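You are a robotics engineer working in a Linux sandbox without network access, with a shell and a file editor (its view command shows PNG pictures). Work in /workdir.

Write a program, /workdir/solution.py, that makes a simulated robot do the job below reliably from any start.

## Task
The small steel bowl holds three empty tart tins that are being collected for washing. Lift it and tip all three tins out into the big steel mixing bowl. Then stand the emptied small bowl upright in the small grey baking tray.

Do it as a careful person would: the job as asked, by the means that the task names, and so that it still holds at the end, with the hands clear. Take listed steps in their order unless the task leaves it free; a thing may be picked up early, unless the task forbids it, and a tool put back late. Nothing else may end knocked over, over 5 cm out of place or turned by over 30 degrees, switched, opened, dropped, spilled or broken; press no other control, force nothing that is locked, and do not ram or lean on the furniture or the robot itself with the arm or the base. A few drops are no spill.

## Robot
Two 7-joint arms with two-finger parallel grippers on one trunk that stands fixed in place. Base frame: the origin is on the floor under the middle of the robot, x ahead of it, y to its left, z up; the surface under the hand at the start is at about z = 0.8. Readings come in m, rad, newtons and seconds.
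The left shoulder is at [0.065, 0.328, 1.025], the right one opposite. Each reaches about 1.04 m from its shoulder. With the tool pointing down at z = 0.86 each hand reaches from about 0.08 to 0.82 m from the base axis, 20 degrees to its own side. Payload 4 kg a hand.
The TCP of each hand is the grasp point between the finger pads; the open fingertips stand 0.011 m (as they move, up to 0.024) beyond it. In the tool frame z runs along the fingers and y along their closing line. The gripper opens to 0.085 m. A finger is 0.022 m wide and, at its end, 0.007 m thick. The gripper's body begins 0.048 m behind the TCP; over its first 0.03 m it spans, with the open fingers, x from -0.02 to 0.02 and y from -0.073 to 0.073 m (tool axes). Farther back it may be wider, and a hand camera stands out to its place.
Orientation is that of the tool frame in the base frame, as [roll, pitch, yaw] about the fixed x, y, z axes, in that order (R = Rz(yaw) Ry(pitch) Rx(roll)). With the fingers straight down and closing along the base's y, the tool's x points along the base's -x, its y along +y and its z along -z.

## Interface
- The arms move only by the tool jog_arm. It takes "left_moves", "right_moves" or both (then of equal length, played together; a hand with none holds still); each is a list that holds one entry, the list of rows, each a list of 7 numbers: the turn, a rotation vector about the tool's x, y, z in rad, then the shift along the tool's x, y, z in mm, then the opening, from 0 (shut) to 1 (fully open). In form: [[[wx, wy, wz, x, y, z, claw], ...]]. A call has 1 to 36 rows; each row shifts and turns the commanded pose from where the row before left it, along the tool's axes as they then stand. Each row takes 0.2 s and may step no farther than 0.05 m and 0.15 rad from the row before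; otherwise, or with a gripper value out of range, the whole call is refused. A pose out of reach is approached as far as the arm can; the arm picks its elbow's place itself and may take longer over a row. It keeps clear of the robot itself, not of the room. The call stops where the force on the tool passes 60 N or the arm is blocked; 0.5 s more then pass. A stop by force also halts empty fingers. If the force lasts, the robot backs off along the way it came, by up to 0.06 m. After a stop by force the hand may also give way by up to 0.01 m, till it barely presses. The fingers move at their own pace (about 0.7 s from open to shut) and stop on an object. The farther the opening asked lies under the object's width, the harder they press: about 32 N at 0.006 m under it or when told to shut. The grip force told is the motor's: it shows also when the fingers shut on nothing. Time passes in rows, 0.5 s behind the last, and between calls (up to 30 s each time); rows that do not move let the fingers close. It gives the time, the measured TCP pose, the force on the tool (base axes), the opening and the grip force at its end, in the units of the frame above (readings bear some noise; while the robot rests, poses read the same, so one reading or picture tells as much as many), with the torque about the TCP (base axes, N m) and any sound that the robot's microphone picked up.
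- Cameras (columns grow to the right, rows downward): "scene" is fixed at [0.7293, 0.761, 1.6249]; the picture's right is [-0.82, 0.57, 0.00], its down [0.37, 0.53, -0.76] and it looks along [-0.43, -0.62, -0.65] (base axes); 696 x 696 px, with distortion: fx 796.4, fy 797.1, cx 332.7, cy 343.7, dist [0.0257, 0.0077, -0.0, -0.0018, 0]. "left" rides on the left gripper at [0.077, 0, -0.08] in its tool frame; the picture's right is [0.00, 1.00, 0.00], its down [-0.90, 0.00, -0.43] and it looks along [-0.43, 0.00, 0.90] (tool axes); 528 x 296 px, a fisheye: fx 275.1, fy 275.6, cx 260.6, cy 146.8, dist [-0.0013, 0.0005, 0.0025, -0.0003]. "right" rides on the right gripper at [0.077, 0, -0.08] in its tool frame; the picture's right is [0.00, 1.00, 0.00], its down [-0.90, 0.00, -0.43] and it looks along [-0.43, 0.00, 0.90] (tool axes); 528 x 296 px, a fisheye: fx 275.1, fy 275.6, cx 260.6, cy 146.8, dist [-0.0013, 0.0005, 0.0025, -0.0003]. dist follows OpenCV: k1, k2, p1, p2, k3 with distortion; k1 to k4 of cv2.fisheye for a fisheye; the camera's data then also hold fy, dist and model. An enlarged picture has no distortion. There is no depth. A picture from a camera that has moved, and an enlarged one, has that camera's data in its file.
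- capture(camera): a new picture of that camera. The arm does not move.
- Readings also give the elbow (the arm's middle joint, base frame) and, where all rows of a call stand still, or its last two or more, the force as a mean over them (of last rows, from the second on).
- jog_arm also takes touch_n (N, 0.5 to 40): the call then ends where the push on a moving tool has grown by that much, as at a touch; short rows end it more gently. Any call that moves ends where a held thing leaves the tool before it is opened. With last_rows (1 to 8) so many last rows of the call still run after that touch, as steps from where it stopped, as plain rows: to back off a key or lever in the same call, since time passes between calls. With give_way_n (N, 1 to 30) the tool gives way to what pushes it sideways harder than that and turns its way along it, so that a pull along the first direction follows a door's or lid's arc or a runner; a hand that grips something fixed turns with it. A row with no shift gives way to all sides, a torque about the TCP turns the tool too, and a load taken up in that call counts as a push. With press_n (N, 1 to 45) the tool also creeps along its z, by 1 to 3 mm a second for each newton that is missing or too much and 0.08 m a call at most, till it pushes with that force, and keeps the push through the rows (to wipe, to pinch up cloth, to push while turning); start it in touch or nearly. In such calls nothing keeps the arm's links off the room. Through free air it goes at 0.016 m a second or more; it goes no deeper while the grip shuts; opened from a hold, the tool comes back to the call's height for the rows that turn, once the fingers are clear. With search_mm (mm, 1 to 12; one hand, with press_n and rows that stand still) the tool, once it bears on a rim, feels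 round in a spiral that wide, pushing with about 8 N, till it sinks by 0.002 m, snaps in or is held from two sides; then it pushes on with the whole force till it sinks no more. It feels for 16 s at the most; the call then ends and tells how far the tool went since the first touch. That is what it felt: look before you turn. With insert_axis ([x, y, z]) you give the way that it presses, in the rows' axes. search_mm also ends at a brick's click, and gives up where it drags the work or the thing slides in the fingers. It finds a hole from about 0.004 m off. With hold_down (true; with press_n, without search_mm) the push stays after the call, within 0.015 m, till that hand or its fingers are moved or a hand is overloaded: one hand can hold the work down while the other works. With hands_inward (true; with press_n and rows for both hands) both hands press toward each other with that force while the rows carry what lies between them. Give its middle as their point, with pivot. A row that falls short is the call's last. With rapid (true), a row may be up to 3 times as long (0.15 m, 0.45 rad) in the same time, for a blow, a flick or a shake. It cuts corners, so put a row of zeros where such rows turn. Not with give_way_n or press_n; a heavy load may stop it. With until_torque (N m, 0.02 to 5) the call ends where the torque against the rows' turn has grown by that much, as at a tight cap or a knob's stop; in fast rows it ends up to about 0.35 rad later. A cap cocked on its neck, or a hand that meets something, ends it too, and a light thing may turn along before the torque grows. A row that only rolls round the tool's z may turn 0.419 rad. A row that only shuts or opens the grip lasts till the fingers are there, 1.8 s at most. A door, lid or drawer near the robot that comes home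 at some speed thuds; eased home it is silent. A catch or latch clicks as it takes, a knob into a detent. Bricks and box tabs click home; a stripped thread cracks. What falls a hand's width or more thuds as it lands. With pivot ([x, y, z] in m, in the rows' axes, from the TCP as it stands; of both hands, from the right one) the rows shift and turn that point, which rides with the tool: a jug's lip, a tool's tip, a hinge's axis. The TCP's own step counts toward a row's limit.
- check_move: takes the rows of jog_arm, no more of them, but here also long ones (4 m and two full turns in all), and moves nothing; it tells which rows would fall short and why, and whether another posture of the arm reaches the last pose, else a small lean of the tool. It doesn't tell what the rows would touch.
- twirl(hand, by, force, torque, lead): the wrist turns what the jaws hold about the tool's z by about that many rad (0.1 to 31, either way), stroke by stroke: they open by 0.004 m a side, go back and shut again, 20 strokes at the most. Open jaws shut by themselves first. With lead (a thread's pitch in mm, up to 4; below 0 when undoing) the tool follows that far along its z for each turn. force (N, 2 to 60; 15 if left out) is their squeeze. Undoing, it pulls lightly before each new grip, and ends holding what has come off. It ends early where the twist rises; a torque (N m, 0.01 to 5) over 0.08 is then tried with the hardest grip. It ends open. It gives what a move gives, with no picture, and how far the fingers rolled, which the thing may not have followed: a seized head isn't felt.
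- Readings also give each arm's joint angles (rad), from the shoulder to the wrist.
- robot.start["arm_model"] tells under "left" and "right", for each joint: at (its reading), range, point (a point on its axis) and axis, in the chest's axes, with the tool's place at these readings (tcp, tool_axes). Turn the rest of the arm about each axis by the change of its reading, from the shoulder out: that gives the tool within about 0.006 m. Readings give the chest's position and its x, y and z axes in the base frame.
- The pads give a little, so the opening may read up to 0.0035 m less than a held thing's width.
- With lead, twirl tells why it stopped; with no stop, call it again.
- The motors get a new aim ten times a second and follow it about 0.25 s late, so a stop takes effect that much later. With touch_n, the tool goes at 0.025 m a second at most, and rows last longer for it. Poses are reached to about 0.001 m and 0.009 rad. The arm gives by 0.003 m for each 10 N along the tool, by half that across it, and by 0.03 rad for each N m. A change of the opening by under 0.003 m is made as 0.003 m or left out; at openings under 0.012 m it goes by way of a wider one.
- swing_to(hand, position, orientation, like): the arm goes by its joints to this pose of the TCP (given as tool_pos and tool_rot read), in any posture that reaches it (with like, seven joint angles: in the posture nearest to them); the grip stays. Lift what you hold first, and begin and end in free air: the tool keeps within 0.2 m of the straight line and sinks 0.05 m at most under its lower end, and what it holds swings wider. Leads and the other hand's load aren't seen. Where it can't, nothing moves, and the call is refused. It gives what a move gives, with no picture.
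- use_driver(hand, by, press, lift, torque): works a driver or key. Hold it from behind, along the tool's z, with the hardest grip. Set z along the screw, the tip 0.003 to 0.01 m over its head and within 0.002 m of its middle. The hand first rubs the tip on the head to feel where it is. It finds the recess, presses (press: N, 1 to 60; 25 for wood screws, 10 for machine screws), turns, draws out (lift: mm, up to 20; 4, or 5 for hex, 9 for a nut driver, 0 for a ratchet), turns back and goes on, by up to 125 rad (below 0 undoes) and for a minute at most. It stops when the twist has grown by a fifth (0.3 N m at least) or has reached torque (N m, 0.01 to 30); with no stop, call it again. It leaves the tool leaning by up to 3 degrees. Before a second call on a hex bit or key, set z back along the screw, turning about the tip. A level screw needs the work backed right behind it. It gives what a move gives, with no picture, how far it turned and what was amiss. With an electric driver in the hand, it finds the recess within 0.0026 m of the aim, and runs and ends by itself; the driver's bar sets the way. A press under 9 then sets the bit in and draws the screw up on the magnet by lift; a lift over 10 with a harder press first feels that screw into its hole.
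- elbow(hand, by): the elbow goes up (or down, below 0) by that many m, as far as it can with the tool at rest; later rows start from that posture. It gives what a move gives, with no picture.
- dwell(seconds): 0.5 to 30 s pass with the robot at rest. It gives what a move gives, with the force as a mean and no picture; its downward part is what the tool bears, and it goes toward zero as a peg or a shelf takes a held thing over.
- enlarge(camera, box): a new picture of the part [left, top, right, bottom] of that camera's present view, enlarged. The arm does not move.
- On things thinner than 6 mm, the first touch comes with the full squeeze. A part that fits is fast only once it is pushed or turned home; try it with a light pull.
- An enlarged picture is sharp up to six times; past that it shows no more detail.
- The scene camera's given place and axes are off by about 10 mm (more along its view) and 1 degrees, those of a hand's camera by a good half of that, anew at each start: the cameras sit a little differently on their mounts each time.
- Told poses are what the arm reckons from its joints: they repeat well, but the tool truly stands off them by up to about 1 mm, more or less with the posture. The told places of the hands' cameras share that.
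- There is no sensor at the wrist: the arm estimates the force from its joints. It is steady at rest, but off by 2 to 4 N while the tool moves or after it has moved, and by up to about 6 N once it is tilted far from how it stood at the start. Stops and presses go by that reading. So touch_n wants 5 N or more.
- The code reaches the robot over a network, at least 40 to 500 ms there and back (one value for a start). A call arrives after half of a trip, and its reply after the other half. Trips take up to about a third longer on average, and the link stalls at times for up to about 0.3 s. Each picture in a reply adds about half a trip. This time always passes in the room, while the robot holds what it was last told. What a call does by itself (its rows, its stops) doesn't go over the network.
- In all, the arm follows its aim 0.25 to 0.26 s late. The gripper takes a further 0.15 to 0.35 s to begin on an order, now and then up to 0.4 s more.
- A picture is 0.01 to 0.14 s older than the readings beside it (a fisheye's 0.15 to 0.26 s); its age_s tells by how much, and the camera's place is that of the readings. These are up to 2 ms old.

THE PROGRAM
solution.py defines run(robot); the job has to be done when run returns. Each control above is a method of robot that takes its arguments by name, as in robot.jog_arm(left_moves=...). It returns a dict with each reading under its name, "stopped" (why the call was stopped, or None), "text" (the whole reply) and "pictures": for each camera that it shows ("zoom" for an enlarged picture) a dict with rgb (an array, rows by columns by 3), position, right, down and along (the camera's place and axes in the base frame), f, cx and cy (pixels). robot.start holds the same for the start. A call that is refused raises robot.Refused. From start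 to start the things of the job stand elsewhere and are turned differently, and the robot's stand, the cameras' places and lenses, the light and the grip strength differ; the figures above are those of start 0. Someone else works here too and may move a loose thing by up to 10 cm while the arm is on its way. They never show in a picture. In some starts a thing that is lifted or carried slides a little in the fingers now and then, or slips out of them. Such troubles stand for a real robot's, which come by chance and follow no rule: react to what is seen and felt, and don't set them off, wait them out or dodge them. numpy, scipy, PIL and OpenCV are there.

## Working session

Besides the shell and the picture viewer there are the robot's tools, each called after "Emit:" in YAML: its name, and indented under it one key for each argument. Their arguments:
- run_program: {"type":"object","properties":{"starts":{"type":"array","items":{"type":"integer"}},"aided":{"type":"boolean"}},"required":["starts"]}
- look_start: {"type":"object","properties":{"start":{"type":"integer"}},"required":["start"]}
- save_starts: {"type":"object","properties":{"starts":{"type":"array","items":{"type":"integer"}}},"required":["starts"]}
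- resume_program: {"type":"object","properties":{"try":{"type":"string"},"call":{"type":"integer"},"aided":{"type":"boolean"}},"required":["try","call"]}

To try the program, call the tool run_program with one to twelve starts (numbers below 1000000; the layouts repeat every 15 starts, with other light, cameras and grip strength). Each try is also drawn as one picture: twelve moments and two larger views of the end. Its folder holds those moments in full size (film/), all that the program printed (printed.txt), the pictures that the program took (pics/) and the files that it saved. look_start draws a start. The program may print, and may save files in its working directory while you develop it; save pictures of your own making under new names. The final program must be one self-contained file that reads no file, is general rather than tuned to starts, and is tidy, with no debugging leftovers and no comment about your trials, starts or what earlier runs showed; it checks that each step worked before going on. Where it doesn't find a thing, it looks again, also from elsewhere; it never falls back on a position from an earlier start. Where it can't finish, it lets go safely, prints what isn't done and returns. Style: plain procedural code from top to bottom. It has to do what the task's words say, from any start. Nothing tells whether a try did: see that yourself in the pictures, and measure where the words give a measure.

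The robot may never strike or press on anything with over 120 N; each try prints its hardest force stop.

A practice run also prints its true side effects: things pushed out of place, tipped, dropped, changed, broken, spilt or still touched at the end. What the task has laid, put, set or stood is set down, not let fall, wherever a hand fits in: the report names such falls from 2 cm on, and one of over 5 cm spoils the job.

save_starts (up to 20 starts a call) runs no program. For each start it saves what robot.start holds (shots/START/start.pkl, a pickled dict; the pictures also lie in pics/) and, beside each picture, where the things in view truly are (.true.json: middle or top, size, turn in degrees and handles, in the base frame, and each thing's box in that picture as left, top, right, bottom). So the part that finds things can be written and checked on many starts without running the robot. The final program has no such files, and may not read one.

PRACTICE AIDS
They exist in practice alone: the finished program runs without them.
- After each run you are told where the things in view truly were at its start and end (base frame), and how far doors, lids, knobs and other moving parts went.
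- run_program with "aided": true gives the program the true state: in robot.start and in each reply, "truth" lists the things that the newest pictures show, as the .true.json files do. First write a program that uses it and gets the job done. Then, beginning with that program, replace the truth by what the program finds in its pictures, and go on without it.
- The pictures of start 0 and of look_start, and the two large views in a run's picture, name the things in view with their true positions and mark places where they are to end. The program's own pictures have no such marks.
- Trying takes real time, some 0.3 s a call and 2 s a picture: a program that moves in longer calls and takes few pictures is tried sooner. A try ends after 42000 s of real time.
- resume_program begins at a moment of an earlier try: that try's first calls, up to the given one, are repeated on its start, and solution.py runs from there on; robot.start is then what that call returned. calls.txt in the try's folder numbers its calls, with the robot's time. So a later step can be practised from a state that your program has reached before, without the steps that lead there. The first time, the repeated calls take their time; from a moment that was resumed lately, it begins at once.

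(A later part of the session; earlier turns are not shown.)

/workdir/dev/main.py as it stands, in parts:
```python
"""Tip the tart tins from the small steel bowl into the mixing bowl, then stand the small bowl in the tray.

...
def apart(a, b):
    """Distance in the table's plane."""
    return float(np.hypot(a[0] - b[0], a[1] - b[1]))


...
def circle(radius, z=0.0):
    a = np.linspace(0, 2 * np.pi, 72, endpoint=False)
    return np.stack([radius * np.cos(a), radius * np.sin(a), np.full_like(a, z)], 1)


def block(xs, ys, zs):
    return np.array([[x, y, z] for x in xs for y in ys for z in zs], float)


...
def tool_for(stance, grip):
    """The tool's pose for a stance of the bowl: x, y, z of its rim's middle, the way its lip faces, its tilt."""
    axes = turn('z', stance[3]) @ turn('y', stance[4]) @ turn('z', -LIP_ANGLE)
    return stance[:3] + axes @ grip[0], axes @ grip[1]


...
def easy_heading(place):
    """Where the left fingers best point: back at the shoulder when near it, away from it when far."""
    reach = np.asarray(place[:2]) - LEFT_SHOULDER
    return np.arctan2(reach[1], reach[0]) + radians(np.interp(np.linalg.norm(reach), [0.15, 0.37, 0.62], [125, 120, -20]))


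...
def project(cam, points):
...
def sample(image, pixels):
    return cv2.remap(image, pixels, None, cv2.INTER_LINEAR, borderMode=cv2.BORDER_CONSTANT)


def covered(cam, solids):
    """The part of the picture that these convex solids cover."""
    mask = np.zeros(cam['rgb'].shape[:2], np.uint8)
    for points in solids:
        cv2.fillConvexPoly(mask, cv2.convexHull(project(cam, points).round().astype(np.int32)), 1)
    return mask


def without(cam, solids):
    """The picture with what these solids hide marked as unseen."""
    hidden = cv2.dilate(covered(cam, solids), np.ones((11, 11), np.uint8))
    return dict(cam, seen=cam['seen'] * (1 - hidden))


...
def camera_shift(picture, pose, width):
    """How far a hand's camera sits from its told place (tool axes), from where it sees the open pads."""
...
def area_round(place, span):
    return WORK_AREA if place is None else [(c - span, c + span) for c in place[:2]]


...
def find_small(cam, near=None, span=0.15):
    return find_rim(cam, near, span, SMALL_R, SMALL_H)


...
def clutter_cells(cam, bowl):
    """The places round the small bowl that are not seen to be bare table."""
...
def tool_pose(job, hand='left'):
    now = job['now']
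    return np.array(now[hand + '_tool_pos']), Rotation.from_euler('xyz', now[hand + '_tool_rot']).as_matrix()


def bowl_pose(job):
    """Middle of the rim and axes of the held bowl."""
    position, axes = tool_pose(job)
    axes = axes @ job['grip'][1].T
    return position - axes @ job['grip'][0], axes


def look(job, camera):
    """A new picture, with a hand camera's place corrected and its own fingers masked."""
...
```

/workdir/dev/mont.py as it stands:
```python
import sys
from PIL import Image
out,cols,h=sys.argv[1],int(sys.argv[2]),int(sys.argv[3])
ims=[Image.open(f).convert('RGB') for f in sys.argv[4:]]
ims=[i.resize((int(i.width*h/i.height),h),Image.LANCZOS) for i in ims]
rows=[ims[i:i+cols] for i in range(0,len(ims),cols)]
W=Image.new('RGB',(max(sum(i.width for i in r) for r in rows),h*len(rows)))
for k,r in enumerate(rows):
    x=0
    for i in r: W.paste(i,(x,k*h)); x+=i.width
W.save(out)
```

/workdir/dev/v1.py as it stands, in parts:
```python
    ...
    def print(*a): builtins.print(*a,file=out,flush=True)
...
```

```bash
cd /workdir && grep -l DROPPED runs/008*/printed.txt; cat runs/008_start110/printed.txt; grep -v option runs/008_start110/trace.txt | sed -E "s/ q \[[^]]*\]//; s/\('(bright |browned|small b|steel m)[^)]*\),? ?//g" | cut -c1-230 | sed -n 18,110p; grep -h "small s" runs/008_start105/trace.txt | tail -3 | cut -c1-400
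```

```text
    rim 0.05 0.98 [0.416 0.3   0.859]
11 jog_arm 9 t 33.9 p [0.4744, 0.2822, 0.8957] ez 1.338 w 0.0422 0.0 F [-1.2, 1.9, 1.5] STOP stopped in row 6 (left hand): the force on the tool changed by as much as was asked; the commanded pose now li [('small s', [0.418, 0.3, 
12 jog_arm 3 t 35.4 p [0.4818, 0.2659, 0.9234] ez 1.3391 w 0.0422 0.0 F [-2.3, 0.4, 0.5]  [('small s', [0.418, 0.3, 0.83], 0)]
13 capture scene [('small s', [0.418, 0.3, 0.83], 0), ]
    rim 0.05 0.965 [0.42  0.287 0.865]
14 capture right [('small s', [0.418, 0.3, 0.83], 0), ]
    rim 0.05 0.727 [0.418 0.262 0.869]
15 jog_arm 5 t 39.7 p [0.4819, 0.2656, 1.0497] ez 1.369 w 0.0422 0.0 F [-1.4, 1.1, 2.4]  [('small s', [0.418, 0.3, 0.83], 0)]
16 swing_to left t 42.1 p [0.4622, 0.1913, 1.0955] ez 1.381 w 0.0422 0.1 F [-2.2, 0.5, 1.7]  [('small s', [0.418, 0.3, 0.83], 0)]
17 jog_arm 4 t 44.4 p [0.4621, 0.1913, 1.0952] ez 1.381 w 0.0851 0.1 F [-2.4, 0.9, 1.9]  [('small s', [0.418, 0.3, 0.83], 0)]
18 capture left [('small s', [0.418, 0.3, 0.83], 0), ]
    rim 0.05 0.965 [0.417 0.299 0.861]
    check every row is in reach
20 jog_arm 7 t 48.0 p [0.4819, 0.2656, 0.9216] ez 1.3381 w 0.0429 0.1 F [-1.1, 1.8, 1.0]  [('small s', [0.418, 0.3, 0.83], 0)]
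21 capture left [('small s', [0.418, 0.3, 0.83], 0), ]
    rim 0.05 0.98 [0.417 0.301 0.859]
22 jog_arm 8 t 51.8 p [0.4737, 0.2835, 0.8936] ez 1.336 w 0.0429 0.0 F [-1.4, 1.3, 1.5] STOP stopped in row 6 (left hand): the force on the tool changed by as much as was asked; the commanded pose now li [('small s', [0.418, 0.3, 
23 jog_arm 3 t 53.3 p [0.4829, 0.267, 0.9238] ez 1.34 w 0.0429 0.1 F [-1.8, 2.2, 2.1]  [('small s', [0.418, 0.3, 0.83], 0)]
24 capture scene [('small s', [0.418, 0.3, 0.83], 0), ]
    rim 0.05 0.963 [0.42  0.287 0.865]
25 capture right [('small s', [0.418, 0.3, 0.83], 0), ]
    rim 0.05 0.723 [0.418 0.267 0.867]
26 jog_arm 5 t 57.8 p [0.4847, 0.2668, 1.0498] ez 1.3689 w 0.0429 0.1 F [-1.9, 1.4, 1.6]  [('small s', [0.418, 0.3, 0.83], 0)]
27 swing_to left t 60.1 p [0.4616, 0.1911, 1.0952] ez 1.3808 w 0.0429 0.0 F [-1.2, 1.4, 0.6]  [('small s', [0.418, 0.3, 0.83], 0)]
28 jog_arm 4 t 62.4 p [0.4617, 0.1914, 1.0945] ez 1.3808 w 0.0851 0.1 F [-0.8, 0.9, 0.9]  [('small s', [0.418, 0.3, 0.83], 0)]
29 capture left [('small s', [0.418, 0.3, 0.83], 0), ]
    rim 0.05 0.964 [0.417 0.299 0.863]
    check every row is in reach
31 jog_arm 7 t 66.1 p [0.4828, 0.2651, 0.9226] ez 1.338 w 0.0432 0.0 F [-0.9, 1.7, 1.7]  [('small s', [0.418, 0.3, 0.83], 0)]
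32 capture left [('small s', [0.418, 0.3, 0.83], 0), ]
    rim 0.05 0.982 [0.417 0.3   0.859]
33 jog_arm 9 t 70.4 p [0.4709, 0.2897, 0.8832] ez 1.3339 w 0.0432 0.1 F [-2.0, 1.4, 2.2] STOP stopped in row 8 (left hand): the force on the tool changed by as much as was asked; the commanded pose now li [('small s', [0.418, 0.3,
34 jog_arm 4 t 72.1 p [0.4825, 0.266, 0.9224] ez 1.336 w 0.0432 0.1 F [-1.4, 0.7, 1.7]  [('small s', [0.418, 0.3, 0.83], 0)]
35 capture scene [('small s', [0.418, 0.3, 0.83], 0), ]
    rim 0.05 0.967 [0.421 0.289 0.869]
36 capture right [('small s', [0.418, 0.3, 0.83], 0), ]
    rim 0.05 0.725 [0.418 0.262 0.869]
37 jog_arm 5 t 76.5 p [0.4825, 0.2661, 1.0506] ez 1.369 w 0.0432 0.0 F [-1.3, 1.0, 1.2]  [('small s', [0.418, 0.3, 0.83], 0)]
38 swing_to left t 78.8 p [0.4636, 0.1928, 1.0951] ez 1.3799 w 0.0432 0.1 F [-0.7, 1.7, 0.4]  [('small s', [0.418, 0.3, 0.83], 0)]
39 jog_arm 4 t 81.3 p [0.4637, 0.193, 1.0947] ez 1.3799 w 0.0851 0.2 F [-1.0, 1.7, 0.5]  [('small s', [0.418, 0.3, 0.83], 0)]
40 capture left [('small s', [0.418, 0.3, 0.83], 0), ]
    rim 0.05 0.969 [0.416 0.299 0.861]
    check every row is in reach
42 jog_arm 7 t 85.2 p [0.4809, 0.2646, 0.9228] ez 1.339 w 0.0422 0.0 F [0.1, 1.3, 1.1]  [('small s', [0.418, 0.3, 0.83], 0)]
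43 capture left [('small s', [0.418, 0.3, 0.83], 0), ]
    rim 0.05 0.98 [0.417 0.3   0.859]
44 jog_arm 9 t 89.7 p [0.4704, 0.2919, 0.8783] ez 1.3328 w 0.0422 0.1 F [-2.3, 1.0, 3.2] STOP stopped in row 9 (left hand): the force on the tool changed by as much as was asked; the commanded pose now li [('small s', [0.418, 0.3,
45 jog_arm 4 t 91.4 p [0.4827, 0.2662, 0.9227] ez 1.3359 w 0.0422 0.0 F [-1.4, 2.0, 1.3]  [('small s', [0.418, 0.3, 0.83], 0)]
46 capture scene [('small s', [0.418, 0.3, 0.83], 0), ]
    rim 0.05 0.964 [0.42  0.287 0.865]
47 capture right [('small s', [0.418, 0.3, 0.83], 0), ]
    rim 0.05 0.725 [0.417 0.263 0.869]
48 jog_arm 5 t 95.8 p [0.4834, 0.2666, 1.0501] ez 1.3679 w 0.0422 0.1 F [-1.0, 1.5, 0.4]  [('small s', [0.418, 0.3, 0.83], 0)]
49 swing_to left t 98.2 p [0.4618, 0.1913, 1.0941] ez 1.381 w 0.0422 0.0 F [-1.9, 1.0, 1.2]  [('small s', [0.418, 0.3, 0.83], 0)]
50 jog_arm 4 t 100.6 p [0.4618, 0.1914, 1.0943] ez 1.381 w 0.0851 0.0 F [-2.0, 1.3, 1.0]  [('small s', [0.418, 0.3, 0.83], 0)]
51 capture left [('small s', [0.418, 0.3, 0.83], 0), ]
    rim 0.05 0.968 [0.417 0.299 0.863]
    check every row is in reach
53 jog_arm 7 t 104.4 p [0.4812, 0.2648, 0.923] ez 1.3379 w 0.0429 0.0 F [-2.3, 1.6, 3.3]  [('small s', [0.418, 0.3, 0.83], 0)]
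54 capture left [('small s', [0.418, 0.3, 0.83], 0), ]
    rim 0.05 0.98 [0.417 0.3   0.859]
55 jog_arm 9 t 109.1 p [0.4668, 0.3, 0.8643] ez 1.3272 w 0.0429 0.0 F [-1.4, 1.9, 2.1]  [('small s', [0.418, 0.3, 0.83], 0)]
56 capture left [('small s', [0.418, 0.3, 0.83], 0), ]
    rim 0.05 0.969 [0.418 0.3   0.859]
57 jog_arm 4 t 112.3 p [0.4667, 0.3001, 0.8644] ez 1.327 w 0.0061 21.1 F [-1.7, 1.9, 2.1]  [('small s', [0.419, 0.301, 0.831], 0)]
58 capture left [('small s', [0.419, 0.301, 0.831], 0), ]
59 jog_arm 7 t 115.3 p [0.4664, 0.3004, 0.9943] ez 1.3739 w 0.0061 20.6 F [-1.2, 0.6, 1.4]  [('small s', [0.418, 0.301, 0.958], 0)]
    carry True
60 capture left [('small s', [0.418, 0.302, 0.958], 0), ]
    check every row is in reach
62 jog_arm 16 t 120.6 p [0.3649, -0.0432, 1.007] ez 1.427 w 0.0045 18.6 F [-1.7, 2.1, -2.5]  [('small s', [0.352, -0.014, 0.952], 26)]
    carry True
63 capture left [('small s', [0.352, -0.013, 0.952], 26), ]
    rim 0.09 0.863 [0.381 0.066 0.884]
    check every row is in reach
65 jog_arm 1 t 122.9 p [0.3635, -0.0129, 1.0055] ez 1.4328 w 0.0045 19.0 F [-1.6, 1.2, -1.3]  [('small s', [0.351, 0.017, 0.95], 26)]
    carry True
66 capture left [('small s', [0.352, 0.017, 0.95], 26), ]
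    rim 0.09 0.941 [0.381 0.063 0.888]
67 jog_arm 17 t 128.1 p [0.426, 0.0726, 0.9968] ez 1.3099 w 0.0045 18.6 F [-3.0, 1.8, -3.3]  [('small s', [0.374, 0.046, 0.969], 105)]
    carry True
68 jog_arm 2 t 129.4 p [0.4261, 0.0727, 0.9968] ez 1.3099 w 0.0045 18.6 F [-3.0, 1.9, -3.3]  [('small s', [0.375, 0.047, 0.969], 105)]
69 capture left [('small s', [0.375, 0.047, 0.969], 105), ]
70 jog_arm 17 t 134.4 p [0.3642, -0.0169, 1.0068] ez 1.4328 w 0.0045 19.3 F [-1.4, 2.2, -0.4]  [('small s', [0.352, 0.013, 0.952], 26)]
    carry True
71 capture left [('small s', [0.352, 0.013, 0.952], 26), ]
    check every row is in reach
73 jog_arm 20 t 140.5 p [0.3962, -0.2481, 0.9936] ez 1.358 w 0.0029 17.0 F [-1.3, 1.1, -3.1]  [('small s', [0.443, -0.27, 0.944], 9)]
    carry True
74 capture left [('small s', [0.443, -0.27, 0.944], 9), ]
75 capture right [('small s', [0.443, -0.27, 0.944], 9), ]
    tray 0.925 [ 0.446 -0.258  0.816  1.676]
76 jog_arm 5 t 144.4 p [0.3959, -0.2489, 0.8961] ez 1.33 w 0.0029 17.4 F [-0.8, 1.7, -2.0]  [('small s', [0.443, -0.271, 0.846], 9)]
37 swing_to left t 82.5 p [0.3372, -0.013, 1.0943] q [1.56, 0.574, 0.838, 1.159, 0.002, 1.735, -1.913] ez 1.3761 w 0.0428 0.0 F [0.5, -0.5, 0.5]  [('small s', [0.423, -0.258, 0.834], 0)]
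38 jog_arm 4 t 84.7 p [0.3371, -0.0129, 1.0943] q [1.56, 0.574, 0.838, 1.161, 0.002, 1.735, -1.913] ez 1.3761 w 0.0852 0.0 F [0.6, -0.5, 0.5]  [('small s', [0.423, -0.258, 0.834], 0)]
39 capture left [('small s', [0.423, -0.258, 0.834], 0), ('steel m', [0.38, 0.082, 0.845], 0), ('browned', [0.37, 0.072, 0.82], 4), ('bright ', [0.372, 0.074, 0.811], 0), ('small b', [0.422, -0.26, 0.803], None)]
```

View /workdir/runs/008_start110/film.png

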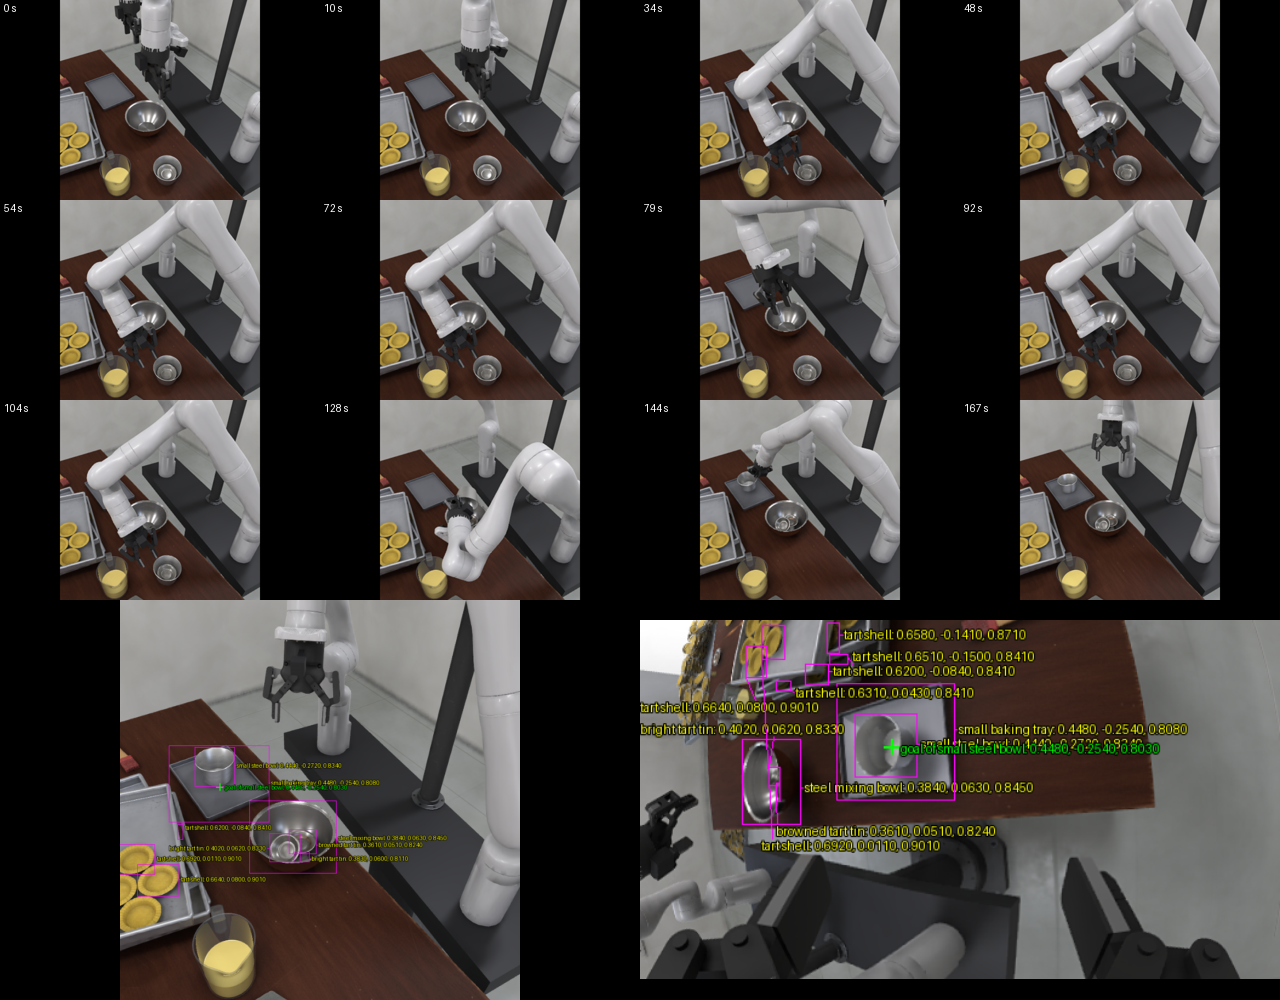

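```bash
cd /workdir && grep -E "option" runs/008_start110/trace.txt | head -10 | tr '\n' ' '; echo;  grep -E "option" runs/006_start5/trace.txt | head -10 | tr '\n' ' '; echo; python3 - <<'E'
import pickle
L=pickle.load(open('runs/008_start110/log.pkl','rb'))
for e in L['log']:
    for t in e['truth']:
        if 'jug' in t['name']: print(e['n'],e['camera'],t['centre'],t['yaw'],t['tilt'],t.get('handles'))
E
ls runs/008_start110/pics | head -20; python3 dev/mont.py /tmp/m.png 2 440 runs/008_start110/pics/*left.png 2>/dev/null
```

```text
    option -45.0 0.011     option -30.0 0.028     option -15.0 0.043     option 0.0 0.045     option 15.0 0.012     option 30.0 0.002     option 45.0 0.003     option 60.0 0.001     option 75.0 0.002     option 90.0 0.001 
    option -45.0 0.008     option -30.0 0.025     option -15.0 0.04     option 0.0 0.046     option 15.0 0.013     option 30.0 0.001     option 45.0 0.003     option 60.0 0.002     option 75.0 0.001     option 90.0 0.001 
2 scene [0.587, 0.241, 0.86] -93.0 0 [[0.583, 0.175, 0.866]]
3 right [0.587, 0.241, 0.86] -93.0 0 [[0.583, 0.175, 0.866]]
4 scene [0.587, 0.241, 0.86] -93.0 0 [[0.583, 0.175, 0.866]]
5 right [0.587, 0.241, 0.86] -93.0 0 [[0.583, 0.175, 0.866]]
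7 left [0.587, 0.241, 0.86] -93.0 0 [[0.583, 0.175, 0.866]]
10 left [0.587, 0.241, 0.86] -93.0 0 [[0.583, 0.175, 0.866]]
13 scene [0.592, 0.243, 0.86] -96.0 0 [[0.585, 0.177, 0.866]]
14 right [0.592, 0.243, 0.86] -96.0 0 [[0.585, 0.177, 0.866]]
18 left [0.592, 0.243, 0.86] -96.0 0 [[0.585, 0.177, 0.866]]
21 left [0.592, 0.243, 0.86] -96.0 0 [[0.585, 0.177, 0.866]]
24 scene [0.593, 0.243, 0.86] -96.0 0 [[0.586, 0.178, 0.866]]
25 right [0.593, 0.243, 0.86] -96.0 0 [[0.586, 0.178, 0.866]]
29 left [0.593, 0.243, 0.86] -96.0 0 [[0.586, 0.178, 0.866]]
32 left [0.593, 0.243, 0.86] -96.0 0 [[0.586, 0.178, 0.866]]
35 scene [0.596, 0.244, 0.86] -97.0 0 [[0.588, 0.179, 0.866]]
36 right [0.596, 0.244, 0.86] -97.0 0 [[0.588, 0.179, 0.866]]
40 left [0.596, 0.244, 0.86] -97.0 0 [[0.588, 0.179, 0.866]]
43 left [0.596, 0.244, 0.86] -97.0 0 [[0.588, 0.179, 0.866]]
46 scene [0.598, 0.245, 0.86] -98.0 0 [[0.589, 0.18, 0.866]]
47 right [0.598, 0.245, 0.86] -98.0 0 [[0.589, 0.18, 0.866]]
51 left [0.598, 0.245, 0.86] -98.0 0 [[0.589, 0.18, 0.866]]
54 left [0.598, 0.245, 0.86] -98.0 0 [[0.589, 0.18, 0.866]]
56 left [0.599, 0.245, 0.86] -98.0 0 [[0.59, 0.18, 0.866]]
58 left [0.599, 0.245, 0.86] -98.0 0 [[0.59, 0.18, 0.866]]
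60 left [0.599, 0.245, 0.86] -98.0 0 [[0.59, 0.18, 0.866]]
66 left [0.599, 0.245, 0.86] -98.0 0 [[0.59, 0.18, 0.866]]
69 left [0.599, 0.245, 0.86] -98.0 0 [[0.59, 0.18, 0.866]]
71 left [0.599, 0.245, 0.86] -98.0 0 [[0.59, 0.18, 0.866]]
000_left.json
000_left.png
000_right.json
000_right.png
000_scene.json
000_scene.png
003_scene.json
003_scene.png
004_right.json
004_right.png
005_scene.json
005_scene.png
006_right.json
006_right.png
009_left.json
009_left.png
012_left.json
012_left.png
016_scene.json
016_scene.png
```

```bash
cd /workdir && cat > dev/env.py <<'E'
import sys, pickle, glob, json, numpy as np, cv2
sys.path.insert(0,'/workdir/dev')
import main as M
M.note=lambda *a: None
np.set_printoptions(precision=3,suppress=True,linewidth=200)
from scipy.spatial.transform import Rotation
def load(d):
    L=pickle.load(open(d+'/log.pkl','rb'))
    st=L['start']; job={'now':st}
    sh={h:M.camera_shift(st['pictures'][h],M.tool_pose(job,h),st[h+'_gripper_width']) for h in ('left','right')}
    out=[]
    for e in L['log']:
        class R:
            def capture(s,camera): return {'pictures':{camera:e['cam']}}
        j={'robot':R(),'now':e['now'],'shifts':sh,'grip':M.PINCH,'holding':0.001<e['now']['left_gripper_width']<0.012}
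        e['job']=j; e['c']=M.look(j,e['camera']); e['T']={}
        for t in e['truth'] or []: e['T'].setdefault(t['name'],t)
        out.append(e)
    return out
def save(name,img): cv2.imwrite(name,np.ascontiguousarray(img[...,::-1]))
E
python3 - <<'E'
import sys; sys.path.insert(0,'dev')
from env import *
E=load('runs/008_start110')
e=[e for e in E if e['n']==7][0]; cam=e['c']; bowl=np.array([0.418,0.3,0.861])
ims=[]
xs,ys=(np.arange(lo,hi,0.001) for lo,hi in M.area_round(bowl,0.25))
px=M.project(cam,np.stack(np.meshgrid(xs,ys,[0.861]),-1)[:,:,0]); im=M.sample(cam['rgb'],px)
im2=im.copy()
for c in M.clutter_cells(cam,bowl): cv2.circle(im2,(int((c[0]-xs[0])*1000),int((c[1]-ys[0])*1000)),1,(0,255,0),-1)
cv2.circle(im2,(int((0.588-xs[0])*1000),int((0.262-ys[0])*1000)),50,(255,0,0),1)
a=np.hstack([im,im2])[::-1]
e2=[e for e in E if e['n']==10][0]
b=np.hstack([cam['rgb'],e2['c']['rgb']]); b=cv2.resize(b,(a.shape[1],int(b.shape[0]*a.shape[1]/b.shape[1])))
save('/tmp/m.png',np.vstack([a,b]))
E
```

```text
(no output)
```

View /tmp/m.png

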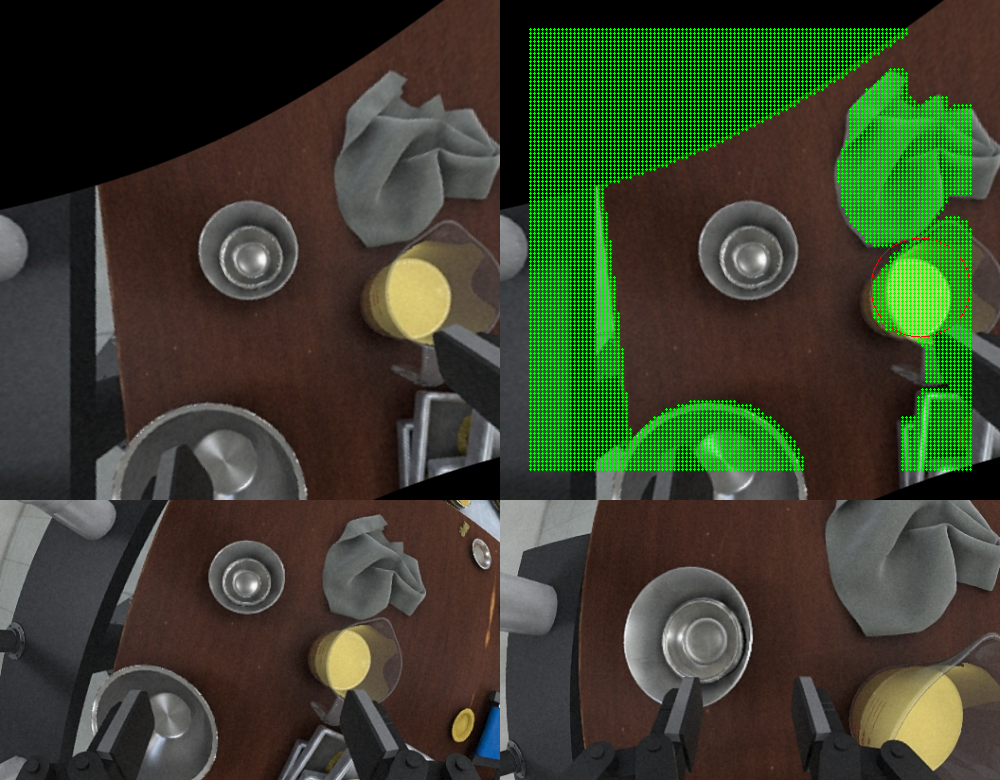

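```bash
cd /workdir && cat > dev/t_clear.py <<'E'
import sys; sys.path.insert(0,'dev')
from env import *
from numpy import radians
HAND=np.vstack([M.block((-0.02,0.02),(-0.068,0.068),(-0.05,-0.08)),M.block((-0.013,0.013),(-0.05,0.05),(-0.025,)),M.block((-0.056,),(-0.02,0.02),(-0.08,-0.12)),M.block((-0.04,),(0,),(-0.06,))])
seen=set()
for d in sorted(glob.glob('runs/00[678]_*')):
    s=int(d.split('start')[1])%15
    if s in seen: continue
    seen.add(s)
    E=load(d); T={}
    for e in E[:8]:
        for k,v in e['T'].items(): T.setdefault(k,v)
    e=[e for e in E if e['camera']=='left'][0]
    bowl=np.r_[T['small steel bowl']['centre'][:2],0.861]; big=np.array(T['steel mixing bowl']['centre']); 
    cells=M.clutter_cells(e['c'],bowl)
    jug=T.get('custard jug')
    row=[];row2=[];row3=[]
    for ch in range(-75,106,15):
        st=np.r_[bowl,M.easy_heading(bowl)+radians(ch)+M.WAY_FROM_HEADING,0]
        p,R=M.tool_for(st,M.PINCH); P=np.vstack([HAND,HAND-[0,0,0.025]])@R.T+p
        low=P[P[:,2]<0.93]
        row.append(np.linalg.norm(low[:,None,:2]-cells,axis=2).min())
        c=0.099
        if jug:
            m=np.array(jug['centre'][:2]); h=np.array(jug['handles'][0][:2]); u=(h-m)/np.linalg.norm(h-m)
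            dd=np.minimum(np.linalg.norm(P[:,:2]-(m-0.02*u),axis=1)-0.056,np.linalg.norm(P[:,:2]-h,axis=1)-0.012)
            c=np.where(P[:,2]>0.92,np.hypot(np.maximum(dd,0),P[:,2]-0.92),dd).min()
        row2.append(c)
        dd=np.linalg.norm(P[:,:2]-big[:2],axis=1)-0.09
        row3.append(np.where(P[:,2]>0.89,np.hypot(np.maximum(dd,0),P[:,2]-0.89),dd).min())
    f=lambda r:' '.join('%3d'%min(99,x*1000) for x in r)
    print('%2d map'%s,f(row),'| head %.0f'%np.degrees(M.easy_heading(bowl))); print('   jug',f(row2)); print('   big',f(row3))
print('      ',' '.join('%3d'%c for c in range(-75,106,15))); print(P[:len(HAND),2])
E
python3 dev/t_clear.py
```

```text
 5 map   1  10  18  17   1   0   0   0   1   1   1   0   0 | head 116
   jug  95  68  38   8  -8 -18 -17  -2   1  13  32  60  69
   big  16  28  32  46  62  80  99  99  99  99  99  99  99
 0 map  12  22  27  36  49  36  13   1   0   0   0   1   0 | head 156
   jug  99  99  99  99  99  99  99  99  99  99  99  99  99
   big  99  99  99  99  99  99  99  99  99  99  99  99  99
 3 map   0   0   0   1   2   6   0   1   0   1  10   5   0 | head 119
   jug  99  85  55  34  23  10  17  21  36  52  76  99  99
   big -30 -13   9   9  19  31  53  62  70  81  93  99  99
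 6 map  19  28  39  44  43  31  39  17   0   0   0   0   0 | head 142
   jug  99  99  99  99  99  99  99  99  99  99  99  99  99
   big  99  99  99  99  99  99  99  99  99  99  99  99  99
 7 map   1   8  22  23  31  43  50  26  11   0   0   0   0 | head 133
   jug  99  99  99  99  99  99  99  99  99  99  99  99  99
   big  99  99  99  99  99  99  99  99  99  99  99  99  99
 8 map   0   0   0   0   2  22  50  61  35   8   0   0   0 | head 154
   jug  99  99  99  99  99  99  99  99  99  99  99  99  99
   big -21  -6   9  10  23  38  60  70  78  89  99  99  99
11 map   1  10  24  32  44  41  28  30  46  55  49  37   9 | head 119
   jug  99  99  99  98  83  84  86  93  99  99  99  99  99
   big  29  35  45  52  70  86  99  99  99  99  99  99  99
12 map   0   6  23  25  35  46  48  62  73  46  19   1   0 | head 137
   jug  99  99  99  99  99  99  99  99  99  99  99  99  99
   big  76  85  89  99  99  99  99  99  99  99  99  99  99
13 map   9  22  24  33  34  25  23   6   0   0   0   0   0 | head 156
   jug  99  99  99  99  99  99  99  99  99  99  99  99  99
   big  99  99  99  99  99  99  99  99  99  99  99  99  99
14 map   0  23  22  28  39  51  64  65  49  22   1   0   0 | head 153
   jug  99  99  99  99  99  99  99  99  99  99  99  99  99
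   big  75  79  92  99  99  99  99  99  99  99  99  99  99
10 map   0   0   1   0   0   1   1   1   1  15   1   1   0 | head 147
   jug  49  37  51  50  67  84  99  99  99  99  99  99  99
   big  57  75  91  99  99  99  99  99  99  99  99  99  99
 1 map   0   0   1   2   5  18  33  44  57  59  32  12   1 | head 111
   jug  99  99  99  99  99  99  98  85  93  90  99  99  99
   big  20  13   6  14  18  29  46  61  84  96  99  99  99
 2 map   2  16  40  47  38  30  12   4   1   1   7   1   0 | head 104
   jug  99  99  96  68  48  39  23  32  35  51  67  91  99
   big  68  56  58  68  73  92  99  99  99  99  99  99  99
 4 map   7  22  27  37  47  36  35  45  31  16   1   0   0 | head 157
   jug  99  99  99  99  99  99  99  99  99  99  99  99  99
   big  62  65  80  97  99  99  99  99  99  99  99  99  99
       -75 -60 -45 -30 -15   0  15  30  45  60  75  90 105
[0.91  0.936 0.882 0.908 0.93  0.955 0.902 0.927 0.889 0.868 0.902 0.881 0.908 0.942 0.9   0.934 0.895]
```

```bash
cd /workdir && cat > dev/t_held.py <<'E'
import sys; sys.path.insert(0,'dev')
from env import *
import pickle
D=[]
for d in sorted(glob.glob('runs/00[678]_*')):
    for e in load(d):
        if e['camera']!='left' or not e['job']['holding']: continue
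        b=e['T'].get('small steel bowl')
        if not b: continue
        c=np.array(b['centre'])
        n=sum(np.linalg.norm(np.array(t['centre'])-c)<0.045 for t in e['truth'] if 'tart tin' in t['name'])
        mid,ax=M.bowl_pose(e['job'])
        tilt=np.degrees(np.arccos(ax[2,2]))
        j=dict(e['job']); j.pop('robot')
        D.append(dict(d=d,n=e['n'],tins=n,cam=e['c'],job=j,b=b,tilt=tilt,off=np.linalg.norm(mid-ax[:,2]*0.0305-c),truth=e['truth']))
pickle.dump(D,open('/tmp/held.pkl','wb'))
print(len(D))
S=[x for x in D if 25<x['tilt']<35]
import collections; print(collections.Counter(x['tins'] for x in S))
ims=[]
for k in (0,1,2,3):
    X=sorted([x for x in S if x['tins']==k],key=lambda x:x['off'])
    for i in np.linspace(0,len(X)-1,6 if k<2 else 3).round().astype(int):
        if not X: continue
        x=X[i]; im=x['cam']['rgb'][:,40:340].copy()
        cv2.putText(im,'%s %d t%d o%.0f'%(x['d'][9:],x['n'],k,x['off']*1000),(3,15),0,0.5,(0,255,0),1); ims.append(im)
while len(ims)%6: ims.append(ims[0]*0)
save('/tmp/m.png',np.vstack([np.hstack(ims[i:i+6]) for i in range(0,len(ims),6)]))
E
python3 dev/t_held.py
```

```text
242
Counter({np.int64(3): 64, np.int64(0): 26, np.int64(1): 10, np.int64(2): 7})
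```

View /tmp/m.png

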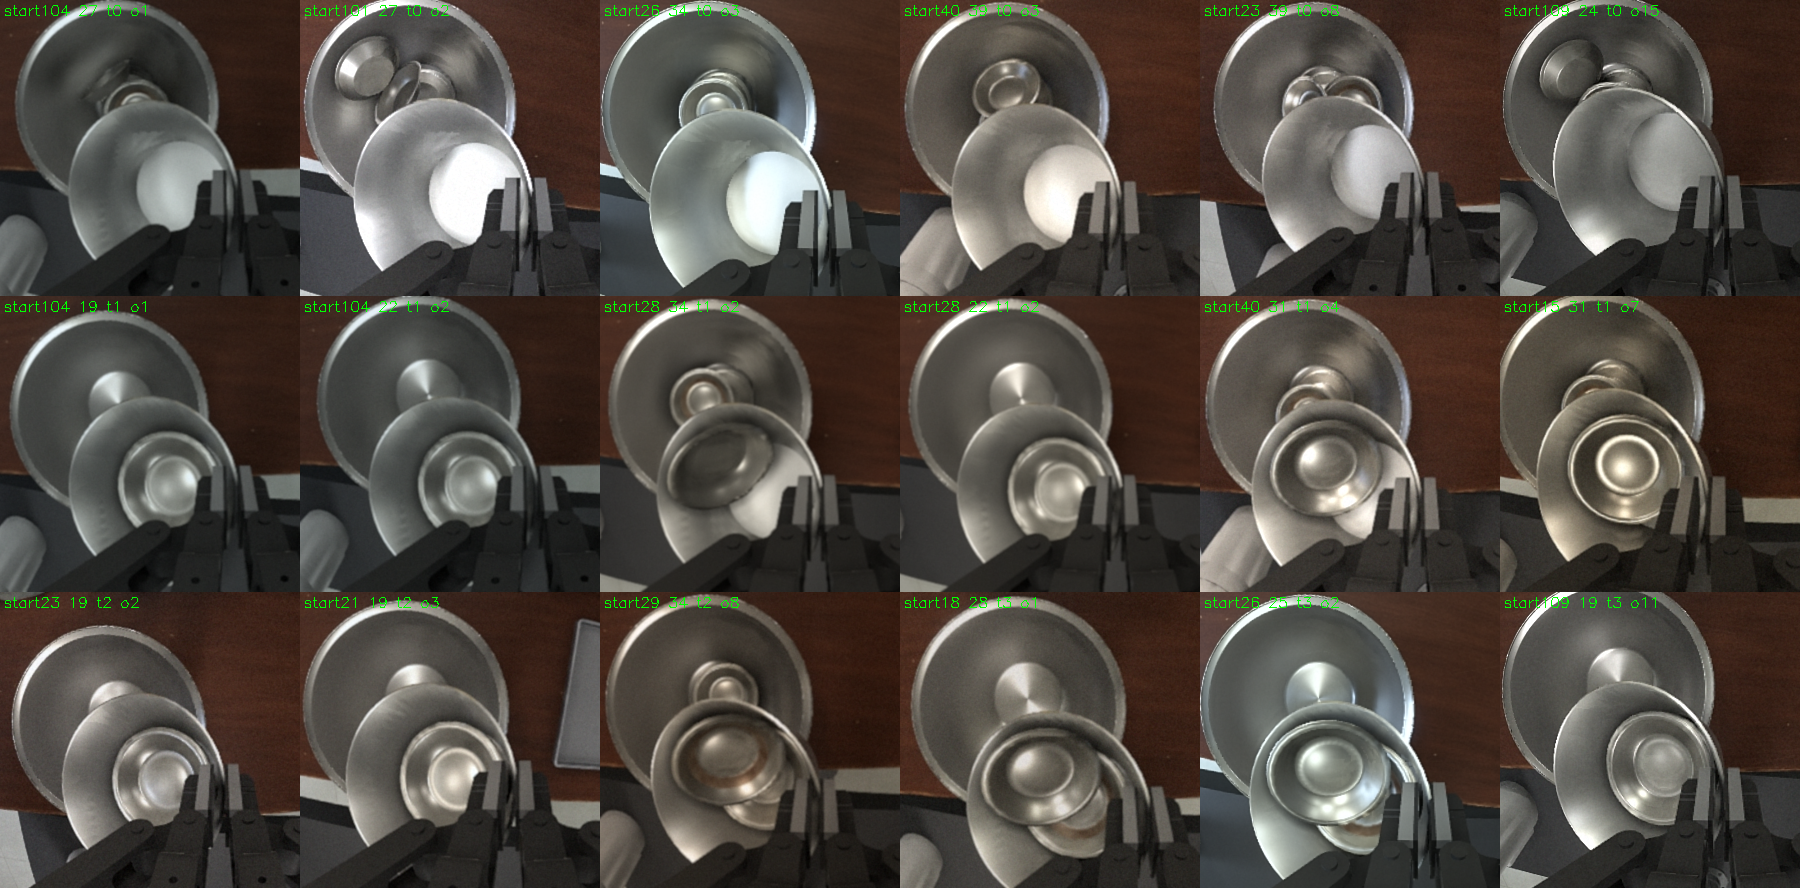

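```bash
cd /workdir && cat > dev/t_empty.py <<'E'
import sys; sys.path.insert(0,'dev')
from env import *
D=pickle.load(open('/tmp/held.pkl','rb'))
def measure(x,k=7,thr=0.12,shrink=0.012,blur=0.8):
    cam=x['cam']; mid,ax=M.bowl_pose(x['job'])
    roi=M.covered(cam,[M.circle(M.SMALL_R-shrink)@ax.T+mid])*cam['seen']
    g=cv2.GaussianBlur(cam['colour'].mean(2),(0,0),blur)
    K=cv2.getStructuringElement(cv2.MORPH_ELLIPSE,(k,k))
    r=cv2.morphologyEx(g,cv2.MORPH_CLOSE,K)-cv2.morphologyEx(g,cv2.MORPH_OPEN,K)
    return (r[roi>0]>thr).mean(),r,roi
if __name__=='__main__':
  for k in (5,7,9,13):
   for thr in (0.04,0.07,0.1,0.15):
    v=np.array([measure(x,k,thr)[0] for x in D]); t=np.array([x['tins']>0 for x in D]); h=np.array([25<x['tilt']<35 for x in D])
    print(k,thr,'hover empty max %.3f tins min %.3f | all empty %.3f tins %.3f'%(v[h&~t].max(),v[h&t].min(),v[~t].max(),v[t].min()))
  v=np.array([measure(x,9,0.07)[0] for x in D])
  idx=[i for i in np.argsort(-v) if not t[i] and h[i]][:3]+[i for i in np.argsort(v) if t[i] and h[i]][:3]
  a=[];b=[]
  for i in idx:
    _,r,roi=measure(D[i],9,0.07); im=D[i]['cam']['rgb'].copy(); im[cv2.Canny(roi.astype(np.uint8)*255,1,2)>0]=(0,255,0); a.append(im[:,60:330]); b.append(np.dstack([np.clip(r*1000,0,255)*roi]*3).astype(np.uint8)[:,60:330])
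  save('/tmp/m.png',np.vstack([np.hstack(a),np.hstack(b)]))
E
python3 dev/t_empty.py
```

```text
5 0.04 hover empty max 0.025 tins min 0.074 | all empty 0.055 tins 0.074
5 0.07 hover empty max 0.007 tins min 0.037 | all empty 0.029 tins 0.037
5 0.1 hover empty max 0.002 tins min 0.021 | all empty 0.021 tins 0.021
5 0.15 hover empty max 0.000 tins min 0.005 | all empty 0.012 tins 0.005
7 0.04 hover empty max 0.056 tins min 0.140 | all empty 0.104 tins 0.140
7 0.07 hover empty max 0.024 tins min 0.081 | all empty 0.061 tins 0.081
7 0.1 hover empty max 0.010 tins min 0.052 | all empty 0.039 tins 0.052
7 0.15 hover empty max 0.002 tins min 0.027 | all empty 0.027 tins 0.027
9 0.04 hover empty max 0.089 tins min 0.223 | all empty 0.197 tins 0.223
9 0.07 hover empty max 0.055 tins min 0.144 | all empty 0.098 tins 0.144
9 0.1 hover empty max 0.030 tins min 0.098 | all empty 0.066 tins 0.098
9 0.15 hover empty max 0.006 tins min 0.055 | all empty 0.040 tins 0.055
13 0.04 hover empty max 0.180 tins min 0.347 | all empty 0.325 tins 0.347
13 0.07 hover empty max 0.097 tins min 0.243 | all empty 0.174 tins 0.243
13 0.1 hover empty max 0.067 tins min 0.176 | all empty 0.130 tins 0.176
13 0.15 hover empty max 0.025 tins min 0.104 | all empty 0.085 tins 0.104
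```

View /tmp/m.png

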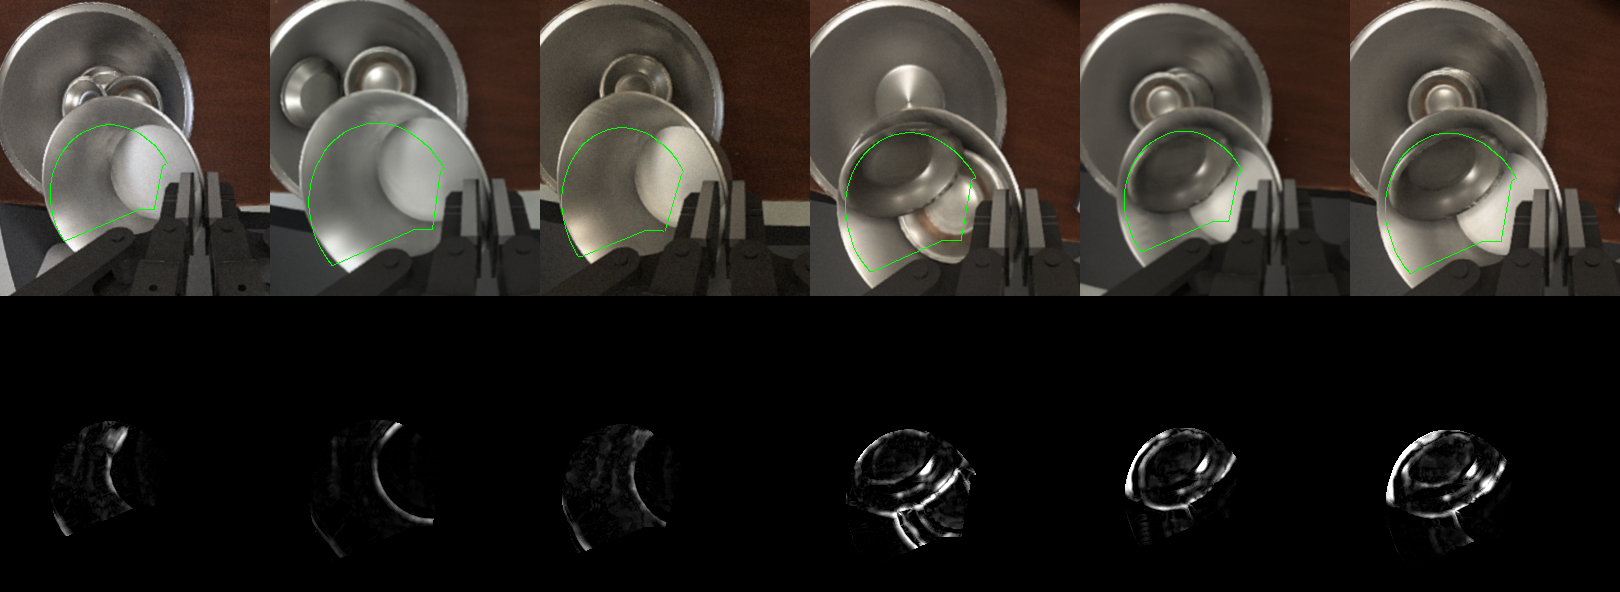

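```bash
cd /workdir && cat > dev/t_tray.py <<'E'
import sys; sys.path.insert(0,'dev')
from env import *
D=[]
for d in sorted(glob.glob('runs/00[678]_*')):
    E=load(d); L=[e for e in E if e['camera']=='left']
    if '23' in d: continue
    for kind,e in (('first',L[0]),('after',L[-2]),('big',L[-1])):
        if 'small steel bowl' in e['T']: D.append(dict(d=d,kind=kind,cam=e['c'],b=np.array(e['T']['small steel bowl']['centre'])))
pickle.dump(D,open('/tmp/tray.pkl','wb'))
A=[x for x in D if x['kind']=='after']
ims=[]
for x in A[:12]:
    xs,ys=(np.arange(lo,hi,0.0008) for lo,hi in M.area_round(x['b'],0.08))
    px=M.project(x['cam'],np.stack(np.meshgrid(xs[:200],ys[:200],[0.864]),-1)[:,:,0]); ims.append(M.sample(x['cam']['rgb'],px))
save('/tmp/m.png',np.vstack([np.hstack(ims[:6]),np.hstack(ims[6:12])]))
E
python3 dev/t_tray.py; cat > dev/t_tray2.py <<'E'
import sys; sys.path.insert(0,'dev')
from env import *
from multiprocessing import Pool
D=pickle.load(open('/tmp/tray.pkl','rb'))
ef=M.edge_field
def one(a):
    i,level=a; x=D[i]
    M.edge_field=lambda c,b,l: ef(c,b,level)
    s,p=M.find_small(x['cam'],x['b'],0.03)
    cam=M.without(x['cam'],[np.vstack([M.circle(0.055,0.865),M.circle(0.045,0.8)])+[x['b'][0],x['b'][1],0]])
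    f,q=M.find_small(cam)
    return s,M.apart(p,x['b']),f
for level in (0.035,0.02,0.012):
    with Pool(4) as P: R=np.array(P.map(one,[(i,level) for i in range(len(D))]))
    for kind in ('first','after','big'):
        r=R[[x['kind']==kind for x in D]]
        print(level,kind,'true min/med %.2f %.2f err max %.3f | false med/max %.2f %.2f'%(r[:,0].min(),np.median(r[:,0]),r[:,1].max(),np.median(r[:,2]),r[:,2].max()))
E
nproc; time python3 dev/t_tray2.py
```

```text
2
0.035 first true min/med 0.77 0.92 err max 0.005 | false med/max 0.42 0.63
0.035 after true min/med 0.45 0.49 err max 0.006 | false med/max 0.46 0.51
0.035 big true min/med 0.00 0.01 err max 0.059 | false med/max 0.47 0.57
0.02 first true min/med 0.82 0.93 err max 0.006 | false med/max 0.45 0.71
0.02 after true min/med 0.57 0.62 err max 0.006 | false med/max 0.50 0.55
0.02 big true min/med 0.00 0.01 err max 0.059 | false med/max 0.50 0.61
0.012 first true min/med 0.86 0.94 err max 0.006 | false med/max 0.47 0.76
0.012 after true min/med 0.64 0.68 err max 0.006 | false med/max 0.52 0.58
0.012 big true min/med 0.00 0.02 err max 0.059 | false med/max 0.52 0.65
real	1m19.283s
user	2m31.606s
sys	0m2.778s
```

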